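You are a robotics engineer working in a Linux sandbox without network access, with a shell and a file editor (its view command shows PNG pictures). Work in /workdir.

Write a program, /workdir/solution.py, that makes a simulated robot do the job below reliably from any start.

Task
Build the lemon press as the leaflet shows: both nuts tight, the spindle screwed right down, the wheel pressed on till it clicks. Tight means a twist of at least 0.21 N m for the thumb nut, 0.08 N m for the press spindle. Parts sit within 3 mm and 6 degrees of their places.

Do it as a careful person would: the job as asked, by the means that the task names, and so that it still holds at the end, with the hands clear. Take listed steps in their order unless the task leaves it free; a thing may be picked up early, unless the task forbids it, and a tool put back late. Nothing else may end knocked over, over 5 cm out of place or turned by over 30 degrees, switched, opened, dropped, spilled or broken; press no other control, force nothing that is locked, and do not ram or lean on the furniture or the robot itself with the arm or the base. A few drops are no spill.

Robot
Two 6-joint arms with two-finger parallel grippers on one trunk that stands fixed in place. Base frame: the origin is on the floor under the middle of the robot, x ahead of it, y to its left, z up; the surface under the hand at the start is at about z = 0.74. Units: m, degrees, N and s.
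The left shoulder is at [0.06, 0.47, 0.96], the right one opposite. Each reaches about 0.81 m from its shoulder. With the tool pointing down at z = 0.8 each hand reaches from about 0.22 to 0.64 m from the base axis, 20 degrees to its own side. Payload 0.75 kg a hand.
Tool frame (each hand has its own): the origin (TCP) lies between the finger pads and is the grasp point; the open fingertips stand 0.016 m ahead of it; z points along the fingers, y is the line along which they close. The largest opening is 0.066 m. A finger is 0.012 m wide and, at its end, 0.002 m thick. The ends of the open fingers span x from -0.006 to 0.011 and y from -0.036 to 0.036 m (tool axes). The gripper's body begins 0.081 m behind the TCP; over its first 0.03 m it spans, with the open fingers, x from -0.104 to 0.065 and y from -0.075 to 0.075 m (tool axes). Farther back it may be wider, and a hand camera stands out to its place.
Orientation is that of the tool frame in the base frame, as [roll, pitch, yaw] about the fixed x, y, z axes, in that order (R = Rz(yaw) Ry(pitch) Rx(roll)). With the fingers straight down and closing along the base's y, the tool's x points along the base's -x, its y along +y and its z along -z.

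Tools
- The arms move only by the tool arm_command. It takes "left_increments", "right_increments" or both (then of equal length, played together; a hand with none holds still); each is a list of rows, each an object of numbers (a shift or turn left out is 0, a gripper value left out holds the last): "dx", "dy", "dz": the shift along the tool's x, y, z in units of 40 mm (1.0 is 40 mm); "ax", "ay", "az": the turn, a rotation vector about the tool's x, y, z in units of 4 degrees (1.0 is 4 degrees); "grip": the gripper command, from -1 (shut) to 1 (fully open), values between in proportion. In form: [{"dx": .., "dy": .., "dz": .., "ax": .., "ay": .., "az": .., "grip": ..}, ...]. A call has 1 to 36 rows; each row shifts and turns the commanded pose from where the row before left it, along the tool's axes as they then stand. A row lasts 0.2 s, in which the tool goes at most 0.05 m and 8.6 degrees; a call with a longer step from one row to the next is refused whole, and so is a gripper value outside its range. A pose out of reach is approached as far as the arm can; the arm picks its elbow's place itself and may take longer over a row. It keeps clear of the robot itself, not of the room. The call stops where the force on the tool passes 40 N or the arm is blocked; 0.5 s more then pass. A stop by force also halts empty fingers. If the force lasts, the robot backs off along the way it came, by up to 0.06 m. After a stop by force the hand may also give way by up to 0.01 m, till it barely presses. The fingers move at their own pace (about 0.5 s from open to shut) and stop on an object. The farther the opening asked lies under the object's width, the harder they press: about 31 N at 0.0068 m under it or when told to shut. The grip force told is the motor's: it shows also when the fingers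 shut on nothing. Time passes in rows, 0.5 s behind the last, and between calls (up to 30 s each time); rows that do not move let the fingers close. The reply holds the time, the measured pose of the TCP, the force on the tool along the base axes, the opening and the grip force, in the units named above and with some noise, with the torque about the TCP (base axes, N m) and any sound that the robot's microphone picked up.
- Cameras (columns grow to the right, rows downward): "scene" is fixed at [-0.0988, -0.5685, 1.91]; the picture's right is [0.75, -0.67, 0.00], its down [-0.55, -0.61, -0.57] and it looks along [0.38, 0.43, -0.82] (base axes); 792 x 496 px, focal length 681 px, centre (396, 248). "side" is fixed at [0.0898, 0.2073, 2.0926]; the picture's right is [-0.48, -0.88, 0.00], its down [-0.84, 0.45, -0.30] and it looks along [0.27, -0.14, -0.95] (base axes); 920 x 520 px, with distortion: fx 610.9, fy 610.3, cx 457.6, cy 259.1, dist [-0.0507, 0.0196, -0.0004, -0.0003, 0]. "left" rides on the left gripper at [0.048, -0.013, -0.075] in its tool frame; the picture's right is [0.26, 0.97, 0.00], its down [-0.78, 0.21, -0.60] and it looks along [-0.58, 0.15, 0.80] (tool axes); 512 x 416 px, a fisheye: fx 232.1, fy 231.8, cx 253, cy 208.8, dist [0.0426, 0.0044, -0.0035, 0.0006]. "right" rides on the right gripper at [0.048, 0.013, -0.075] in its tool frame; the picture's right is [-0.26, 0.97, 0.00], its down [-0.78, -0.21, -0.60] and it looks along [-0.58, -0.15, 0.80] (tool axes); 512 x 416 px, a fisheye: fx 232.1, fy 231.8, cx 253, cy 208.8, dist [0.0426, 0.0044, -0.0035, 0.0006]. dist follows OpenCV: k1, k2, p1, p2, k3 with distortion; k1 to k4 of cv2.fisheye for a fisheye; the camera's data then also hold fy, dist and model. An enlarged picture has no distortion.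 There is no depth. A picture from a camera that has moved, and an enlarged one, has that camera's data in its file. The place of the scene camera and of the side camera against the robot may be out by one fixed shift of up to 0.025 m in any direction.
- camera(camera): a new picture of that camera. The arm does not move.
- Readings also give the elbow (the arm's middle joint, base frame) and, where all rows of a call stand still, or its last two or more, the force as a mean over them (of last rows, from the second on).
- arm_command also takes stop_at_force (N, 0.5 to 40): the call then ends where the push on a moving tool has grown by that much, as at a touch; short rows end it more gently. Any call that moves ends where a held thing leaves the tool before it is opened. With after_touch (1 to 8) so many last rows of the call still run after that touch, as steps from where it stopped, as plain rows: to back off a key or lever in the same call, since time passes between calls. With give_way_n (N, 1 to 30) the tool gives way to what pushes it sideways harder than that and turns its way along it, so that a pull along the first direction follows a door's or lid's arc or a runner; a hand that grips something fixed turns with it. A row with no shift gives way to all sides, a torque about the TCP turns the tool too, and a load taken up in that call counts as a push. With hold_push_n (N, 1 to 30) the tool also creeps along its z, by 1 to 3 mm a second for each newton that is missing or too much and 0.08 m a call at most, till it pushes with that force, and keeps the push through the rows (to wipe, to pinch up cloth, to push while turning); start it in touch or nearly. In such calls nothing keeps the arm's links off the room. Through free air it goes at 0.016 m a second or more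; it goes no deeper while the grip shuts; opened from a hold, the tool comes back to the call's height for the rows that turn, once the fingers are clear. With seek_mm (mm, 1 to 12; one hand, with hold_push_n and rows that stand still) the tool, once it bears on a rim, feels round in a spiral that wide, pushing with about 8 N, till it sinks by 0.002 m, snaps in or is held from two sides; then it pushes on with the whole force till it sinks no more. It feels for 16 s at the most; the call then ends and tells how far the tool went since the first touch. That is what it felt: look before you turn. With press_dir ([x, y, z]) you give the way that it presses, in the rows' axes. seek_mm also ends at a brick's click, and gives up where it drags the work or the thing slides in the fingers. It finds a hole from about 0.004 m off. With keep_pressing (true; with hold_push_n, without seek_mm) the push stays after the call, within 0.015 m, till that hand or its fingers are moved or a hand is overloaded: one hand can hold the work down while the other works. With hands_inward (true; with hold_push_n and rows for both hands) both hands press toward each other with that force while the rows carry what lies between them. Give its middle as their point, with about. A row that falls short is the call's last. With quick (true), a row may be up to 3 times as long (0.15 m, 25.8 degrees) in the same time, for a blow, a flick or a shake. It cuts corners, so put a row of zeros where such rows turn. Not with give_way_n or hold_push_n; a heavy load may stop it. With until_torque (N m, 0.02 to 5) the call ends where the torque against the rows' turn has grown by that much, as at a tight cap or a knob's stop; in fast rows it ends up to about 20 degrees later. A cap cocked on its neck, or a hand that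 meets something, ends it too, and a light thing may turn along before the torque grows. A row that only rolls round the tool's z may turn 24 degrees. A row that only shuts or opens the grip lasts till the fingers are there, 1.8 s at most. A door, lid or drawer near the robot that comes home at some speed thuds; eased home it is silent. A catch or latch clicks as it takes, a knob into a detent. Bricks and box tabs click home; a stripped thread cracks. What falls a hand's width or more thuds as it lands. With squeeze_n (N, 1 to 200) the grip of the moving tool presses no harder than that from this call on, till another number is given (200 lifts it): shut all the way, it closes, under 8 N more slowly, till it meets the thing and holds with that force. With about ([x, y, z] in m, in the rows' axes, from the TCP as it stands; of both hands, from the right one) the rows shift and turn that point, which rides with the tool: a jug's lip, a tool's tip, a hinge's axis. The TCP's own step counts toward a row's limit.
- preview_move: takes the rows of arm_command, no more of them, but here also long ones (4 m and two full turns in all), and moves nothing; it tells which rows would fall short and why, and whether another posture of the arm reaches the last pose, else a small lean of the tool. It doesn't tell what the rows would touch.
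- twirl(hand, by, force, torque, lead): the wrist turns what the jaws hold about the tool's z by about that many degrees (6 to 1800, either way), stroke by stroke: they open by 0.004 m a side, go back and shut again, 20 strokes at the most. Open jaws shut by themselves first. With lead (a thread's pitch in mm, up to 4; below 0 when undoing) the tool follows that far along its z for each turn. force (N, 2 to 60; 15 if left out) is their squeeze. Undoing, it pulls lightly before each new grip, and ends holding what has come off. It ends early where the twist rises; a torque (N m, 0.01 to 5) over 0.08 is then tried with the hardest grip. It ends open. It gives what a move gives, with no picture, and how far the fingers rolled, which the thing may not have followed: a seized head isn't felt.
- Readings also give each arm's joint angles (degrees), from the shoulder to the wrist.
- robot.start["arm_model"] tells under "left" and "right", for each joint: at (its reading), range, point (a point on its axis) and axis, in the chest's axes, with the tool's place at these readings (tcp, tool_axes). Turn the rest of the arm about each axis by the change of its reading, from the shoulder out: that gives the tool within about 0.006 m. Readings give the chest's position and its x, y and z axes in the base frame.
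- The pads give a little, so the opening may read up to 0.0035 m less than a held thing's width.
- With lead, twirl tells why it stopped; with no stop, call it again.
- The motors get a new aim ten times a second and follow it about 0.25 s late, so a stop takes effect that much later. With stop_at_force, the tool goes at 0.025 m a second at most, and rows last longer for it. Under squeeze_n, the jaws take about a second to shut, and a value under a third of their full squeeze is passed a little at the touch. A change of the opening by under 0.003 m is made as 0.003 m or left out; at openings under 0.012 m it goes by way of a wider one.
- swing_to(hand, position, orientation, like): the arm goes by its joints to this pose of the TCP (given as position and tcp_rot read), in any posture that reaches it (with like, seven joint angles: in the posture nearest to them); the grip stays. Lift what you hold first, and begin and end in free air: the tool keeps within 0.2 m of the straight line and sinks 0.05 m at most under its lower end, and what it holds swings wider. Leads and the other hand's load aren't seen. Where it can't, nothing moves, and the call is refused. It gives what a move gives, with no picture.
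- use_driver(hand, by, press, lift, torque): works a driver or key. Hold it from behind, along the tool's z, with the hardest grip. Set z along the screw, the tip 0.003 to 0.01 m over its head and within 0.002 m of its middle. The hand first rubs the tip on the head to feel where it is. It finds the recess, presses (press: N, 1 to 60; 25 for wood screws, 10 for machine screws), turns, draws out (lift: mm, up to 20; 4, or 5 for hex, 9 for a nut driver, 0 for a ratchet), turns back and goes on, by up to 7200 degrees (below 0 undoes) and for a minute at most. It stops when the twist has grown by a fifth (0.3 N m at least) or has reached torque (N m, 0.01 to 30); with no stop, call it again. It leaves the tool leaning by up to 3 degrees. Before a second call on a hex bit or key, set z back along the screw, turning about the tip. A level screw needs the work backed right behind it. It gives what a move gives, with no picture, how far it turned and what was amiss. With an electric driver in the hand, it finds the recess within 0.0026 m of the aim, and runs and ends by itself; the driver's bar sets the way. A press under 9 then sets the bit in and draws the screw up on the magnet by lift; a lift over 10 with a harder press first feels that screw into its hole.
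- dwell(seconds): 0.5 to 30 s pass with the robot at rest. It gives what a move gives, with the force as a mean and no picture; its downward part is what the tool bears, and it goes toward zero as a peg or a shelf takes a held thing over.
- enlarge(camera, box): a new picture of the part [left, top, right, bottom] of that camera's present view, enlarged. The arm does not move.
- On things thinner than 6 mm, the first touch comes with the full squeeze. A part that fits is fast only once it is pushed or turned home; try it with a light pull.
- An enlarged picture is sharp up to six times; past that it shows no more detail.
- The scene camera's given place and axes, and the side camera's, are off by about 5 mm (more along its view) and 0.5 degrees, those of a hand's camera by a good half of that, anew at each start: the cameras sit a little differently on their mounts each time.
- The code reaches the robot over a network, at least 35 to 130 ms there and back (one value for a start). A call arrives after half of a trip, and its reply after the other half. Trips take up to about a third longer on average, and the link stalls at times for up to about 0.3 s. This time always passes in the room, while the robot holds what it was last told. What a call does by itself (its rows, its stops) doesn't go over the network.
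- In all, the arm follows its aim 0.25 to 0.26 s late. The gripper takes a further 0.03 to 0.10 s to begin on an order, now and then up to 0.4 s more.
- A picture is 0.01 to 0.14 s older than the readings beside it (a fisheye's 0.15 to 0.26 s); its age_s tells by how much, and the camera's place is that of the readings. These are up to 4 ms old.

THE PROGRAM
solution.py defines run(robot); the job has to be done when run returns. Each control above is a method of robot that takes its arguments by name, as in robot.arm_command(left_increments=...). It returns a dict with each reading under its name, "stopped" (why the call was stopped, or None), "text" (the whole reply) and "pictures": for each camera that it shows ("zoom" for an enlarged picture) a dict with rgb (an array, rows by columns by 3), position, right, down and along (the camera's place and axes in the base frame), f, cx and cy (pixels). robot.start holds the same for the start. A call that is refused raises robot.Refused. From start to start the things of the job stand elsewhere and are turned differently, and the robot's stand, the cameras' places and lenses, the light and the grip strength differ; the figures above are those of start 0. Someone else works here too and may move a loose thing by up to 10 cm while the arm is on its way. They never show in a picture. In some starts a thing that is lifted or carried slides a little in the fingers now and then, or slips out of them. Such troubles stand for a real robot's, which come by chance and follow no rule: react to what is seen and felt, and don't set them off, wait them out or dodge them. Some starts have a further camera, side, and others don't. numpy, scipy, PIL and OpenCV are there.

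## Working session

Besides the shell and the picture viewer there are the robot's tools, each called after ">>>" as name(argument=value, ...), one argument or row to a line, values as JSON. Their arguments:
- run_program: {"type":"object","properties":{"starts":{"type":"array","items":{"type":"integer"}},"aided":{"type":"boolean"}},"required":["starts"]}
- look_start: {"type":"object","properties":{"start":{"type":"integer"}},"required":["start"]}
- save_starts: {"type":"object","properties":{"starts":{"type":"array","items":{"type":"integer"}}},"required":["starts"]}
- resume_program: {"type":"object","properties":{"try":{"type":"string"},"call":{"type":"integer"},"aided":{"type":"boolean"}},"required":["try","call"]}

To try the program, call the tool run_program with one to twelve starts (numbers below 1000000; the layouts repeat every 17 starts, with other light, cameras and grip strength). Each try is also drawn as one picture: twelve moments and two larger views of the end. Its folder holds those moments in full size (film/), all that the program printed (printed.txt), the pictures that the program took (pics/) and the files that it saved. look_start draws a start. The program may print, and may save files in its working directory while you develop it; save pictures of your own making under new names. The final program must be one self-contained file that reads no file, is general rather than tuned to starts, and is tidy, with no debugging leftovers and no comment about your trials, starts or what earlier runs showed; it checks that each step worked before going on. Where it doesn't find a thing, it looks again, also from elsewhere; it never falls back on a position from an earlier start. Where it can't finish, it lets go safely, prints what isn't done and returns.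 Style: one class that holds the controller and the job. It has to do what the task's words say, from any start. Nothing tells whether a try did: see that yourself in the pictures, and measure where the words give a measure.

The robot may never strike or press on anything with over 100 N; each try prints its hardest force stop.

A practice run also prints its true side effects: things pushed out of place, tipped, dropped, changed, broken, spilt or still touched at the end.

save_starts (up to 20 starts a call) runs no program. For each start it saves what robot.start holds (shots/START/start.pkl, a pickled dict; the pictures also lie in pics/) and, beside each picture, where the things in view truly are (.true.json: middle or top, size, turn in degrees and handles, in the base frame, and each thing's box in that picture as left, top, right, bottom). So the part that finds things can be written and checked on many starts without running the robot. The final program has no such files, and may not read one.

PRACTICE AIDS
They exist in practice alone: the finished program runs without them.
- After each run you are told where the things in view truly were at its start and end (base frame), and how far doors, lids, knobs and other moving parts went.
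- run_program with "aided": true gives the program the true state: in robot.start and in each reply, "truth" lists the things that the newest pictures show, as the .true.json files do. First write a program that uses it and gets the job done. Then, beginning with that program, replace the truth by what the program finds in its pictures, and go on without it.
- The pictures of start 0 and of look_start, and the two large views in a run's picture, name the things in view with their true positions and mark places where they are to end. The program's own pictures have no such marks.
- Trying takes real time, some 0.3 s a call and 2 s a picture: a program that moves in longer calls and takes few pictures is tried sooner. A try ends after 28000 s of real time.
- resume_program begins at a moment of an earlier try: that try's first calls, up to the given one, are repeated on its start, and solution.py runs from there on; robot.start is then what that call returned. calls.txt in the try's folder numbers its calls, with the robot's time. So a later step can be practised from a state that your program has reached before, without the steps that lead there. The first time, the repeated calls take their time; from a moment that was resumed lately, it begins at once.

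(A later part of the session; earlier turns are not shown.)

```bash
cd /workdir; grep -v "confirm \(base\|beam\)" runs/015_start0/log.txt | cut -c1-170 | head -150
```

```text
===== fit_nuts 0 t 0 real 0 cpu 1
[0] plan nut -> <left cost 0.65 tilt 0/0 twirl>  
[0 t0]> pick L nut .
 [1] travel R -> None miss [1.4 1.  0.3] n1 
 [1 t715]> close_in L nut .
  [2] travel L -> None miss [0.1 0.6 3. ] n1 
  [3] confirm nut -> True [ 0.1 -1.1  0.4 -0.1 -0.  -0. ] [0.91, [0.96, 0.83, 0.9]] 
  [5] confirm nut -> True [-0.2  0.1  0.   0.   0.  -0. ] [0.86, [0.97, 0.81, 0.87]] 
  [6] settle L -> None miss [ 0.7 -0.9 -1.2] n1 
  [11] settle L -> None miss [ 1.1  0.9 -2.6] n4 
  [12] set_grip L ->  open 28.8 f 30.5 
 [14] confirm nut -> True [ 0.2 -0.5  0.4 -0.3 -0.3 -0. ] [0.82, [0.97, 0.77, 0.85]] 
[14] plan nut -> <left cost 0.62 tilt 2/1 twirl>  
[15] travel L -> None miss [-1.6 -0.7  0.1] n1 
[16] confirm nut -> True [ 0.1 -0.  -0.1  0.3 -0.5 -0. ] [0.85, [0.86, 0.43, 0.0]] 
[17] travel L -> None miss [ 0.2 -1.   1.1] n1 
[18] confirm nut -> True [-0.   0.1  0.1 -0.1  0.3 -0. ] [0.84, [0.93, 0.46, 0.43]] 
[18 t744]> line_up L . [-93.    0.  123.8 -81.6   0.    0. ]
 [20] confirm nut -> True [ 0.  -0.  -0.1 -0.4  0.2 -0. ] [0.86, [0.87, 0.43, 0.48]] 
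 [24] settle L -> None miss [-0.8  0.6  1.8] n4 
in hand [  -0.2    0.    14.5   90.     0.5 -179.7] [   0.1    0.3   14.5   90.     0.3 -179.5]
down-2 t752 tw -151.2 lead 0.21 Tz -0.03 F [1.2, -0.4, 1.3] w 28.8 g 31.3 tcp [-94.1  -0.4 149. ]  []
down-5 t753 tw -151.1 lead 0.17 Tz 0.0 F [1.9, 0.1, 11.1] w 28.8 g 31.4 tcp [-94.2   0.1 146.6]  []
down-8 t754 tw -151.1 lead 0.11 Tz 0.02 F [1.4, -0.8, 14.9] w 28.8 g 31.4 tcp [-94.2   0.  146.5]  []
[28] set_grip L ->  open 29.1 f 14.0 
soft t755 tw -151.1 lead 0.11 Tz -0.04 F [-0.6, 1.8, 8.7] w 29.1 g 14.0 tcp [-94.2   0.  146.5]  []
s0 t756 tw -93.8 lead 0.83 Tz 0.02 F [0.7, 0.2, 4.6] w 29.1 g 13.6 tcp [-94.1   0.6 146. ]  []
s0 t757 tw -35.8 lead 0.80 Tz 0.02 F [-0.3, 0.6, 3.7] w 29.1 g 13.1 tcp [-93.1   0.7 145.5]  []
s0 t759 tw 22.4 lead 0.63 Tz 0.06 F [1.9, -1.9, 6.1] w 29.1 g 13.0 tcp [-92.8   0.3 145.3]  []
s0 t760 tw 80.1 lead 0.91 Tz 0.04 F [-1.0, 1.5, 4.2] w 29.1 g 12.8 tcp [-92.7  -0.1 145.2]  []
s0 t761 tw 138.2 lead 0.88 Tz 0.1 F [-0.8, 1.3, 5.0] w 29.1 g 13.2 tcp [-93.2  -0.4 144.8]  []
[34] confirm nut -> True [ 0.1 -0.4  0.6  0.  -0.2 -0. ] [0.97, [0.96, 0.8, 0.0]] 
[35] set_grip L ->  open 44.2 f 0.1 
back t767 tw -148.8 lead -0.70 Tz -0.01 F [1.3, -1.6, 1.1] w 44.2 g 0.0 tcp [-93.3  -1.9 140.9]  []
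[37] confirm nut -> True [ 0.2 -0.4  1.7  0.   0.   0.1] [0.91, [0.8, 0.37, 0.59]] 
NUT [-92.9  -0.2 131.5  -0.    0.   -0. ]
[39] settle L -> None miss [ 0.1 -0.2  1.7] n2 
[40] set_grip L ->  open 29.4 f 11.6 
shut t771 tw -148.9 lead 0.14 Tz -0.03 F [4.2, -4.3, 0.0] w 29.4 g 11.6 tcp [-92.4  -0.2 151.2]  []
s1 t773 tw -91.6 lead 0.80 Tz 0.05 F [0.2, -0.1, -2.5] w 29.4 g 11.8 tcp [-92.6  -0.3 151.5]  []
s1 t774 tw -33.2 lead 0.37 Tz 0.02 F [1.4, -1.9, -1.2] w 29.4 g 11.0 tcp [-92.9  -0.4 151.5]  []
s1 t775 tw 24.2 lead 0.97 Tz 0.04 F [3.1, -3.7, -1.2] w 29.4 g 11.4 tcp [-93.2  -0.1 151.5]  []
s1 t776 tw 82.5 lead 0.67 Tz 0.03 F [3.1, -2.3, -1.8] w 29.4 g 11.4 tcp [-93.2   0.2 151.6]  []
s1 t778 tw 140.2 lead 0.99 Tz 0.03 F [3.4, -4.3, 0.3] w 29.4 g 12.0 tcp [-92.8   0.2 151.8]  []
[46] set_grip L ->  open 44.2 f 0.0 
back t782 tw -149.3 lead -0.39 Tz 0.02 F [4.1, -4.0, -1.1] w 44.2 g 0.1 tcp [-92.6  -0.6 152.1]  []
[48] confirm nut -> True [-0. -0. -1. -0.  0.  0.] [0.9, [0.88, 0.48, 0.57]] 
NUT [-92.9  -0.3 130.5  -0.    0.   -0. ]
[50] settle L -> None miss [-0.4  0.2 -0.2] n2 
[51] set_grip L ->  open 29.1 f 11.2 
shut t786 tw -149.5 lead 0.19 Tz 0.0 F [1.9, -1.0, 6.8] w 29.1 g 11.2 tcp [-93.3  -0.  146.1]  []
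s2 t788 tw -92.2 lead 0.95 Tz 0.05 F [-0.3, 0.2, -0.5] w 29.1 g 11.0 tcp [-93.4   0.5 146. ]  []
s2 t789 tw -34.4 lead 1.12 Tz 0.07 F [-0.2, -0.8, -0.3] w 29.1 g 11.2 tcp [-92.7   0.9 145.9]  []
s2 t790 tw 23.9 lead 0.84 Tz -0.01 F [-1.9, 0.6, -0.2] w 29.1 g 10.8 tcp [-91.9   0.3 146. ]  []
s2 t791 tw 81.6 lead 1.08 Tz 0.05 F [-3.8, 2.6, 1.0] w 29.1 g 11.2 tcp [-92.1  -0.5 145.7]  []
s2 t793 tw 139.6 lead 1.08 Tz 0.07 F [-2.3, 3.0, 1.5] w 29.1 g 10.9 tcp [-92.8  -0.5 145.2]  []
[57] set_grip L ->  open 44.2 f 0.0 
back t797 tw -149.0 lead -0.57 Tz -0.03 F [-0.5, 0.0, 1.6] w 44.2 g 0.0 tcp [-93.   -0.3 144.9]  []
[59] confirm nut -> True [-0.1 -0.  -0.9 -0.   0.  -0. ] [0.91, [0.83, 0.36, 0.63]] 
NUT [-93.   -0.3 129.6  -0.    0.   -0. ]
[63] settle L -> None miss [-0.2  1.1 -0.6] n4 
[64] set_grip L ->  open 29.4 f 11.6 
shut t804 tw -148.4 lead 0.11 Tz 0.03 F [1.2, -0.2, 3.9] w 29.4 g 11.6 tcp [-94.4   0.  146.4]  []
s3 t805 tw -91.4 lead 1.05 Tz 0.05 F [3.2, -2.6, 0.5] w 29.4 g 11.8 tcp [-93.9   1.3 146.4]  []
s3 t806 tw -33.3 lead 0.99 Tz 0.04 F [3.2, -3.1, -0.2] w 29.4 g 11.3 tcp [-92.4   1.6 146.5]  []
s3 t808 tw 24.6 lead 1.10 Tz 0.04 F [3.7, -4.6, 1.3] w 29.4 g 11.1 tcp [-91.6   0.4 146.3]  []
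s3 t809 tw 82.6 lead 1.05 Tz 0.02 F [0.8, -1.2, 1.9] w 29.4 g 11.7 tcp [-92.4  -0.5 146.2]  []
s3 t810 tw 140.6 lead 1.03 Tz 0.0 F [2.2, -3.0, 3.7] w 29.4 g 12.2 tcp [-92.8  -0.7 145.9]  []
[70] set_grip L ->  open 44.5 f 0.0 
back t815 tw -149.3 lead -0.49 Tz -0.01 F [-2.0, 3.4, -0.8] w 44.5 g 0.1 tcp [-95.   -1.9 144.1]  []
[72] confirm nut -> True [ 0.  -0.1 -1.  -0.   0.   0. ] [0.85, [0.84, 0.4, 0.58]] 
NUT [-93.   -0.3 128.6  -0.    0.   -0. ]
[76] settle L -> None miss [-0.3 -0.3 -0.8] n4 
[77] set_grip L ->  open 29.1 f 11.3 
shut t822 tw -149.5 lead 0.39 Tz 0.06 F [0.2, -1.0, 7.5] w 29.1 g 11.3 tcp [-92.7   0.2 145.5]  []
s4 t823 tw -92.1 lead 1.00 Tz 0.01 F [0.5, -1.1, 0.4] w 29.1 g 10.3 tcp [-92.8   0.5 145.7]  []
s4 t824 tw -34.1 lead 0.94 Tz -0.01 F [0.8, -1.9, 0.0] w 29.1 g 11.1 tcp [-92.4   0.6 145.6]  []
s4 t826 tw 23.8 lead 1.11 Tz 0.02 F [1.0, -0.9, -0.1] w 29.1 g 10.9 tcp [-92.1   0.2 145.3]  []
s4 t827 tw 82.2 lead 0.72 Tz 0.06 F [-0.6, -0.4, 0.3] w 29.1 g 10.4 tcp [-92.3  -0.2 145.2]  []
s4 t828 tw 139.8 lead 1.07 Tz 0.01 F [-0.3, 0.9, 0.2] w 29.1 g 10.8 tcp [-92.6  -0.2 145. ]  []
[83] set_grip L ->  open 44.2 f 0.0 
back t832 tw -148.8 lead -0.45 Tz 0.0 F [-0.6, 1.0, 0.6] w 44.2 g 0.0 tcp [-92.9  -1.  144.8]  []
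[85] confirm nut -> True [-0.  -0.1 -1.   0.  -0.   0. ] [0.9, [0.83, 0.39, 0.61]] 
NUT [-93.   -0.3 127.6  -0.    0.   -0. ]
[89] settle L -> None miss [-0.2 -0.1 -1. ] n4 
[90] set_grip L ->  open 29.1 f 11.2 
shut t840 tw -149.0 lead 0.32 Tz -0.03 F [-0.5, 1.5, 0.0] w 29.1 g 11.2 tcp [-93.1  -0.1 144. ]  []
s5 t841 tw -92.0 lead 1.30 Tz 0.04 F [0.7, -0.7, -0.3] w 29.1 g 12.0 tcp [-93.2   0.9 144.3]  []
s5 t842 tw -33.5 lead 0.79 Tz 0.01 F [3.0, -2.0, -0.6] w 29.1 g 11.7 tcp [-92.4   0.8 144.2]  []
s5 t843 tw 24.2 lead 1.08 Tz 0.05 F [0.3, -1.2, 0.0] w 29.1 g 11.1 tcp [-91.8   0.1 143.8]  []
s5 t844 tw 81.9 lead 1.40 Tz 0.01 F [-0.7, -0.2, 0.0] w 29.1 g 11.4 tcp [-92.   -0.5 143.8]  []
s5 t846 tw 140.1 lead 1.19 Tz 0.03 F [0.6, -0.8, 5.6] w 29.1 g 11.8 tcp [-92.6  -0.6 143.5]  []
[96] set_grip L ->  open 44.2 f 0.0 
back t850 tw -149.3 lead -0.00 Tz 0.0 F [-2.1, 0.5, -0.2] w 44.2 g 0.0 tcp [-93.5  -0.8 143.7]  []
[98] confirm nut -> True [ 0.  0. -1. -0.  0. -0.] [0.86, [0.81, 0.39, 0.61]] 
NUT [-93.   -0.3 126.6  -0.    0.1  -0. ]
[102] settle L -> None miss [-0.1 -0.9 -1. ] n4 
[103] set_grip L ->  open 29.4 f 11.4 
shut t857 tw -149.0 lead 0.30 Tz 0.02 F [0.2, 0.5, 1.1] w 29.4 g 11.4 tcp [-93.6  -0.2 142.9]  []
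s6 t858 tw -91.6 lead 0.95 Tz 0.09 F [1.9, -0.8, -0.3] w 29.4 g 11.4 tcp [-93.5   1.  143.6]  []
s6 t859 tw -34.0 lead 1.29 Tz 0.03 F [1.5, -2.3, -0.1] w 29.4 g 10.9 tcp [-92.6   0.5 143.5]  []
s6 t861 tw 24.0 lead 1.36 Tz 0.04 F [2.0, -3.6, -0.9] w 29.1 g 11.2 tcp [-92.2   0.1 143.4]  []
s6 t862 tw 81.8 lead 1.49 Tz 0.04 F [1.4, -1.9, 0.6] w 29.1 g 11.5 tcp [-92.2  -0.3 143.3]  []
s6 t863 tw 140.2 lead 1.09 Tz 0.01 F [0.6, -1.2, -0.1] w 29.1 g 11.0 tcp [-92.6  -0.4 143.3]  []
[109] set_grip L ->  open 44.2 f 0.0 
back t867 tw -149.1 lead -0.24 Tz 0.02 F [-0.7, 1.5, 0.8] w 44.2 g 0.0 tcp [-94.2  -0.6 142.4]  []
[111] confirm nut -> True [-0.   0.  -1.1  0.  -0.  -0. ] [0.88, [0.8, 0.34, 0.56]] 
NUT [-93.   -0.3 125.5  -0.    0.1   0. ]
[115] settle L -> None miss [ 0.8 -0.4 -0.8] n4 
[116] set_grip L ->  open 29.1 f 10.5 
shut t874 tw -148.9 lead 0.22 Tz 0.02 F [-0.7, -0.4, 3.0] w 29.1 g 10.5 tcp [-92.6   0.2 142.6]  []
s7 t876 tw -91.8 lead 1.14 Tz 0.03 F [-0.9, 1.7, -0.4] w 29.1 g 10.5 tcp [-92.5   0.3 142.7]  []
s7 t877 tw -33.8 lead 1.09 Tz 0.04 F [-2.2, 2.4, -0.2] w 29.1 g 10.2 tcp [-92.5   0.2 142.7]  []
s7 t878 tw 23.4 lead 1.98 Tz 0.25 F [-2.3, 2.5, -0.6] w 29.1 g 10.8 tcp [-92.6   0.2 142.7]  []
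[120] set_grip L ->  open 44.2 f 0.1 
back t882 tw -149.7 lead -0.04 Tz 0.04 F [0.5, -1.3, 0.2] w 44.2 g 0.0 tcp [-92.7   1.1 142.8]  []
[122] confirm nut -> True [-0.2 -0.  -0.7  0.  -0.  -0. ] [0.91, [0.82, 0.41, 0.58]] 
NUT [-93.1  -0.3 124.9  -0.    0.    0. ]
[123] settle L -> None miss [-0.2 -0.2 -0.2] n1 
[124] set_grip L ->  open 29.1 f 30.6 
shut t885 tw -150.1 lead 0.32 Tz 0.04 F [2.1, -2.4, -0.1] w 29.1 g 30.6 tcp [-93.9  -0.5 142.4]  []
tight t886 tw -149.3 lead 1.51 Tz 0.28 F [2.2, -2.2, -0.5] w 29.1 g 30.4 tcp [-93.9  -0.5 142.4]  []
tight t886 tw -147.7 lead 1.92 Tz 0.32 F [2.7, -1.0, -0.7] w 29.1 g 31.3 tcp [-93.9  -0.5 142.4]  []
tight t887 tw -145.7 lead 1.92 Tz 0.37 F [1.7, -1.0, 1.9] w 29.1 g 31.2 tcp [-94.   -0.4 142.4]  []
tight t888 tw -143.5 lead 1.71 Tz 0.35 F [0.8, -2.2, 1.9] w 29.1 g 31.3 tcp [-94.1  -0.3 142.5]  []
tight t889 tw -141.6 lead 1.82 Tz 0.28 F [2.2, -1.5, 2.0] w 29.1 g 31.3 tcp [-94.2  -0.3 142.5]  []
tight t890 tw -139.5 lead 1.75 Tz 0.29 F [2.1, -0.7, 2.5] w 29.1 g 31.2 tcp [-94.2  -0.2 142.4]  []
tight t891 tw -137.3 lead 1.56 Tz 0.23 F [2.1, -0.9, 2.7] w 28.8 g 30.6 tcp [-94.3  -0.2 142.4]  []
tight t892 tw -135.1 lead 1.37 Tz 0.17 F [0.2, 0.4, 0.4] w 28.8 g 30.5 tcp [-94.5  -0.2 142.4]  []
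tight t892 tw -132.9 lead 1.18 Tz 0.18 F [2.5, -1.6, 2.4] w 28.8 g 30.6 tcp [-94.5  -0.1 142.4]  []
tight t893 tw -131.2 lead 1.50 Tz 0.19 F [1.2, -1.0, 2.6] w 28.8 g 30.6 tcp [-94.6   0.1 142.4]  []
tight t894 tw -129.5 lead 1.72 Tz 0.24 F [1.6, -0.1, 1.6] w 28.5 g 30.1 tcp [-94.7   0.1 142.4]  []
tight t895 tw -127.8 lead 2.04 Tz 0.3 F [2.4, -0.8, 1.7] w 28.5 g 29.7 tcp [-94.8   0.2 142.4]  []
tight t896 tw -125.9 lead 2.11 Tz 0.41 F [2.4, -0.6, 2.2] w 28.5 g 30.0 tcp [-94.9   0.3 142.4]  []
relax t896 tw -125.8 lead -0.10 Tz -0.08 F [1.4, 0.0, 0.4] w 28.5 g 29.9 tcp [-94.9   0.3 142.4]  []
[139] set_grip L ->  open 43.5 f 0.1 
[141] confirm nut -> True [-0.2 -0.  -0.3 -0.  -0.   0. ] [0.89, [0.87, 0.51, 0.39]] 
NUT [-93.2  -0.3 124.6  -0.   -0.    0. ]
[142] set_grip L ->  open 49.6 f 0.1 
[142] plan nut -> <right cost 0.66 tilt 0/0 twirl>  cpu0.7
[142 t901]> pick R nut .
 [144] travel L -> None miss [-0.8  1.8 -1.6] n2 
 [144 t907]> close_in R nut .
  [145] travel R -> None miss [ 3.2 -0.6  2.6] n1 
  [146] confirm nut -> True [ 0.2  0.6  0.   0.  -0.   0. ] [0.99, [0.91, 0.81, 0.8]] 
  [148] confirm nut -> True [-0.6  0.1  0.1 -0.   0.   0. ] [0.99, [0.92, 0.76, 0.68]] 
  [149] settle R -> None miss [-1.4 -0.5 -0.7] n1 
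  [154] settle R -> None miss [ 0.9 -0.  -2.3] n4 
  [155] set_grip R ->  open 28.8 f 30.7 
 [157] confirm nut -> True [ 0.2  0.6  0.9  0.3 -0.3  0. ] [0.93, [0.97, 0.65, 0.78]] 
```

```bash
cd /workdir; grep -v "confirm\|set_grip\|settle\|^s[0-6]\|^shut\|^back" runs/015_start0/log.txt | cut -c1-120 | tail -72
```

```text
tight t894 tw -129.5 lead 1.72 Tz 0.24 F [1.6, -0.1, 1.6] w 28.5 g 30.1 tcp [-94.7   0.1 142.4]  []
tight t895 tw -127.8 lead 2.04 Tz 0.3 F [2.4, -0.8, 1.7] w 28.5 g 29.7 tcp [-94.8   0.2 142.4]  []
tight t896 tw -125.9 lead 2.11 Tz 0.41 F [2.4, -0.6, 2.2] w 28.5 g 30.0 tcp [-94.9   0.3 142.4]  []
relax t896 tw -125.8 lead -0.10 Tz -0.08 F [1.4, 0.0, 0.4] w 28.5 g 29.9 tcp [-94.9   0.3 142.4]  []
NUT [-93.2  -0.3 124.6  -0.   -0.    0. ]
[142] plan nut -> <right cost 0.66 tilt 0/0 twirl>  cpu0.7
[142 t901]> pick R nut .
 [144] travel L -> None miss [-0.8  1.8 -1.6] n2 
 [144 t907]> close_in R nut .
  [145] travel R -> None miss [ 3.2 -0.6  2.6] n1 
[157] plan nut -> <right cost 0.63 tilt 0/0 twirl>  
[158] travel R -> None miss [ 1.1  0.8 -0.4] n1 cpu0.6
[160] travel R -> None miss [ 0.7  1.5 -1.7] n1 
[161 t934]> line_up R . [  93.     0.   123.8 -159.1    0.     0. ]
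in hand [ -0.1   0.8  13.7 -90.   -0.6 179.1] [   0.6   -0.3   13.7  -90.     0.9 -179.4]
down-2 t943 tw -149.1 lead -0.05 Tz -0.03 F [4.9, 6.3, 0.4] w 28.8 g 31.5 tcp [ 92.8  -0.5 148.2]  []
down-5 t944 tw -149.0 lead -0.15 Tz -0.05 F [-2.9, -5.6, 4.9] w 28.8 g 30.8 tcp [ 93.1  -0.8 145.8]  []
down-8 t945 tw -149.0 lead -0.14 Tz -0.06 F [-1.4, -1.9, 10.2] w 28.8 g 31.1 tcp [ 93.1  -0.8 145.7]  []
soft t946 tw -149.0 lead -0.14 Tz -0.02 F [-1.9, -3.4, 8.6] w 29.1 g 13.5 tcp [ 93.1  -0.8 145.7]  []
NUT [ 92.9   0.1 131.5   0.   -0.   -0. ]
NUT [ 92.9   0.1 131.    0.   -0.   -0. ]
NUT [ 92.8   0.1 129.8   0.   -0.   -0.1]
NUT [ 92.8   0.2 128.1  -0.   -0.   -0.1]
NUT [ 92.9   0.3 127.2  -0.    0.   -0.1]
NUT [ 92.9   0.3 126.4  -0.    0.   -0.1]
NUT [ 92.9   0.2 125.6  -0.    0.1  -0. ]
s7 t1068 tw -91.6 lead 1.19 Tz 0.03 F [1.8, 2.0, 0.4] w 29.1 g 11.5 tcp [ 92.5   0.2 146.5]  []
s7 t1069 tw -33.6 lead 1.24 Tz 0.04 F [2.5, 3.6, -0.7] w 29.1 g 11.6 tcp [ 92.7   0.2 146.5]  []
s7 t1070 tw 23.5 lead 2.17 Tz 0.2 F [2.4, 3.4, 0.4] w 29.4 g 12.1 tcp [ 92.7   0.1 146.4]  []
NUT [ 92.9   0.1 125.3  -0.    0.   -0. ]
tight t1080 tw -148.4 lead 1.51 Tz 0.25 F [-2.7, -4.3, 2.2] w 29.1 g 31.2 tcp [ 92.7  -0.1 141.6]  []
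tight t1080 tw -146.6 lead 1.72 Tz 0.3 F [1.4, 1.0, 5.7] w 29.1 g 30.6 tcp [ 92.6  -0.  141.5]  []
tight t1081 tw -145.0 lead 2.18 Tz 0.35 F [1.3, 1.4, 6.5] w 29.1 g 31.6 tcp [ 92.6  -0.  141.5]  []
tight t1082 tw -142.9 lead 2.02 Tz 0.32 F [2.0, 1.4, 4.2] w 29.1 g 30.7 tcp [ 92.6   0.  141.5]  []
tight t1083 tw -141.1 lead 2.22 Tz 0.29 F [1.4, 0.9, 5.2] w 29.1 g 31.3 tcp [ 92.6  -0.1 141.4]  []
tight t1084 tw -138.7 lead 1.80 Tz 0.23 F [2.3, 1.0, 4.5] w 29.1 g 30.8 tcp [ 92.5  -0.  141.5]  []
tight t1084 tw -136.5 lead 1.64 Tz 0.24 F [1.7, 0.4, 5.2] w 29.1 g 31.1 tcp [ 92.5  -0.  141.4]  []
tight t1085 tw -134.3 lead 1.42 Tz 0.19 F [1.2, 1.1, 4.4] w 28.8 g 30.7 tcp [ 92.5  -0.1 141.3]  []
tight t1086 tw -132.5 lead 1.68 Tz 0.15 F [1.1, 1.4, 3.3] w 28.8 g 31.0 tcp [ 92.6  -0.1 141.3]  []
tight t1087 tw -130.6 lead 1.73 Tz 0.22 F [-0.9, -1.3, 2.0] w 28.8 g 30.7 tcp [ 92.6  -0.1 141.2]  []
tight t1088 tw -128.9 lead 2.03 Tz 0.26 F [0.4, -1.4, 2.5] w 28.5 g 31.2 tcp [ 92.6   0.  141.2]  []
tight t1089 tw -127.2 lead 2.39 Tz 0.34 F [2.5, 2.1, 4.0] w 28.5 g 31.4 tcp [ 92.6   0.  141.2]  []
tight t1090 tw -125.3 lead 2.43 Tz 0.39 F [1.9, 1.5, 5.1] w 28.5 g 31.1 tcp [ 92.6  -0.1 141.2]  []
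tight t1090 tw -123.5 lead 2.62 Tz 0.37 F [1.4, 2.5, 5.3] w 28.5 g 30.4 tcp [ 92.6  -0.  141.2]  []
tight t1091 tw -121.4 lead 2.54 Tz 0.47 F [-1.2, -2.0, 2.0] w 28.5 g 31.3 tcp [ 92.6  -0.1 141.1]  []
tight t1092 tw -118.8 lead 1.98 Tz 0.35 F [0.2, -1.3, 0.8] w 28.5 g 31.0 tcp [ 92.6  -0.  141.1]  []
tight t1093 tw -117.2 lead 2.37 Tz 0.29 F [1.8, 1.5, 5.4] w 28.8 g 30.4 tcp [ 92.6  -0.  141.1]  []
tight t1094 tw -115.0 lead 2.16 Tz 0.3 F [1.9, 0.4, 3.4] w 28.8 g 31.2 tcp [ 92.6  -0.1 141.1]  []
tight t1095 tw -112.8 lead 1.99 Tz 0.3 F [-2.4, -2.7, 0.4] w 28.8 g 30.7 tcp [ 92.6  -0.1 141.1]  []
tight t1096 tw -110.9 lead 2.02 Tz 0.25 F [2.0, 1.1, 3.6] w 28.8 g 30.7 tcp [ 92.6  -0.1 141.1]  []
tight t1096 tw -105.7 lead 1.81 Tz 0.21 F [-2.5, -2.3, 0.1] w 28.5 g 31.1 tcp [ 92.5  -0.2 141. ]  []
tight t1097 tw -101.3 lead 2.43 Tz 0.36 F [0.7, -1.6, 0.2] w 28.5 g 31.1 tcp [ 92.7   0.3 141.1]  []
tight t1098 tw -96.4 lead 2.52 Tz 0.42 F [2.1, 0.3, 1.9] w 28.8 g 31.3 tcp [ 93.2   1.1 141.1]  []
tight t1099 tw -90.8 lead 1.91 Tz 0.26 F [1.6, -2.3, 3.3] w 29.1 g 30.1 tcp [ 94.2   2.1 141.1]  []
tight t1100 tw -85.7 lead 1.81 Tz 0.22 F [0.2, -3.6, 8.5] w 28.5 g 30.9 tcp [ 95.1   3.  141.1]  []
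tight t1101 tw -81.2 lead 2.31 Tz 0.33 F [0.2, -3.5, 6.2] w 28.5 g 31.0 tcp [ 96.2   3.6 141. ]  []
tight t1102 tw -75.5 lead 1.63 Tz 0.19 F [-0.3, -5.8, 4.1] w 27.5 g 31.2 tcp [ 98.2   4.4 140.9]  []
tight t1102 tw -70.9 lead 2.00 Tz 0.24 F [-0.6, -8.2, 10.8] w 26.6 g 30.8 tcp [ 99.1   4.6 141. ]  []
tight t1103 tw -66.2 lead 2.29 Tz 0.32 F [-1.5, -9.7, 7.1] w 25.9 g 30.9 tcp [100.6   4.8 141.1]  []
tight t1104 tw -60.2 lead 1.36 Tz 0.13 F [-4.9, -16.5, 4.6] w 25.0 g 30.5 tcp [102.    4.3 140.8]  []
tight t1105 tw -55.3 lead 1.46 Tz 0.23 F [-7.0, -17.6, 6.7] w 24.0 g 30.9 tcp [103.3   3.8 140.8]  []
tight t1106 tw -51.0 lead 2.18 Tz 0.34 F [-7.7, -18.8, 11.3] w 23.4 g 31.0 tcp [104.6   3.4 140.7]  []
tight t1107 tw -45.6 lead 1.77 Tz 0.22 F [-8.4, -20.7, 9.0] w 19.2 g 31.5 tcp [107.3   3.  139. ]  []
tight t1108 tw -40.1 lead 0.00 Tz 0.01 F [-0.6, -0.2, 0.8] w 0.0 g 23.9 tcp [110.7   6.6 138. ] stopped in row 1 (right 
tight t1109 tw -35.1 lead 0.01 Tz -0.01 F [-2.7, -4.6, -0.3] w 0.0 g 24.1 tcp [111.2   6.2 138.1]  []
tight t1110 tw -30.8 lead 0.76 Tz 0.11 F [0.2, -1.8, 7.6] w 0.0 g 24.7 tcp [111.2   6.1 138. ]  []
tight t1111 tw -25.8 lead 0.69 Tz 0.12 F [-6.2, -6.2, 4.2] w 0.0 g 24.2 tcp [111.6   5.4 138.2]  []
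tight t1112 tw -20.8 lead 0.67 Tz 0.08 F [-6.5, -7.5, 1.8] w 0.0 g 24.7 tcp [111.9   4.7 138.2]  []
tight t1113 tw -15.8 lead 0.74 Tz 0.1 F [-5.9, -5.7, 8.9] w 0.0 g 24.3 tcp [112.1   4.2 138.1]  []
tight t1114 tw -10.9 lead 0.78 Tz 0.14 F [-7.6, -9.1, 6.5] w 0.0 g 24.6 tcp [112.2   3.7 138.1]  []
relax t1114 tw -10.6 lead -0.31 Tz 0.08 F [-4.7, -5.8, 8.1] w 0.0 g 24.2 tcp [112.3   3.6 138.2]  []
NUT [ 92.9   0.3 131.4  -0.    0.1  -0.1]
```

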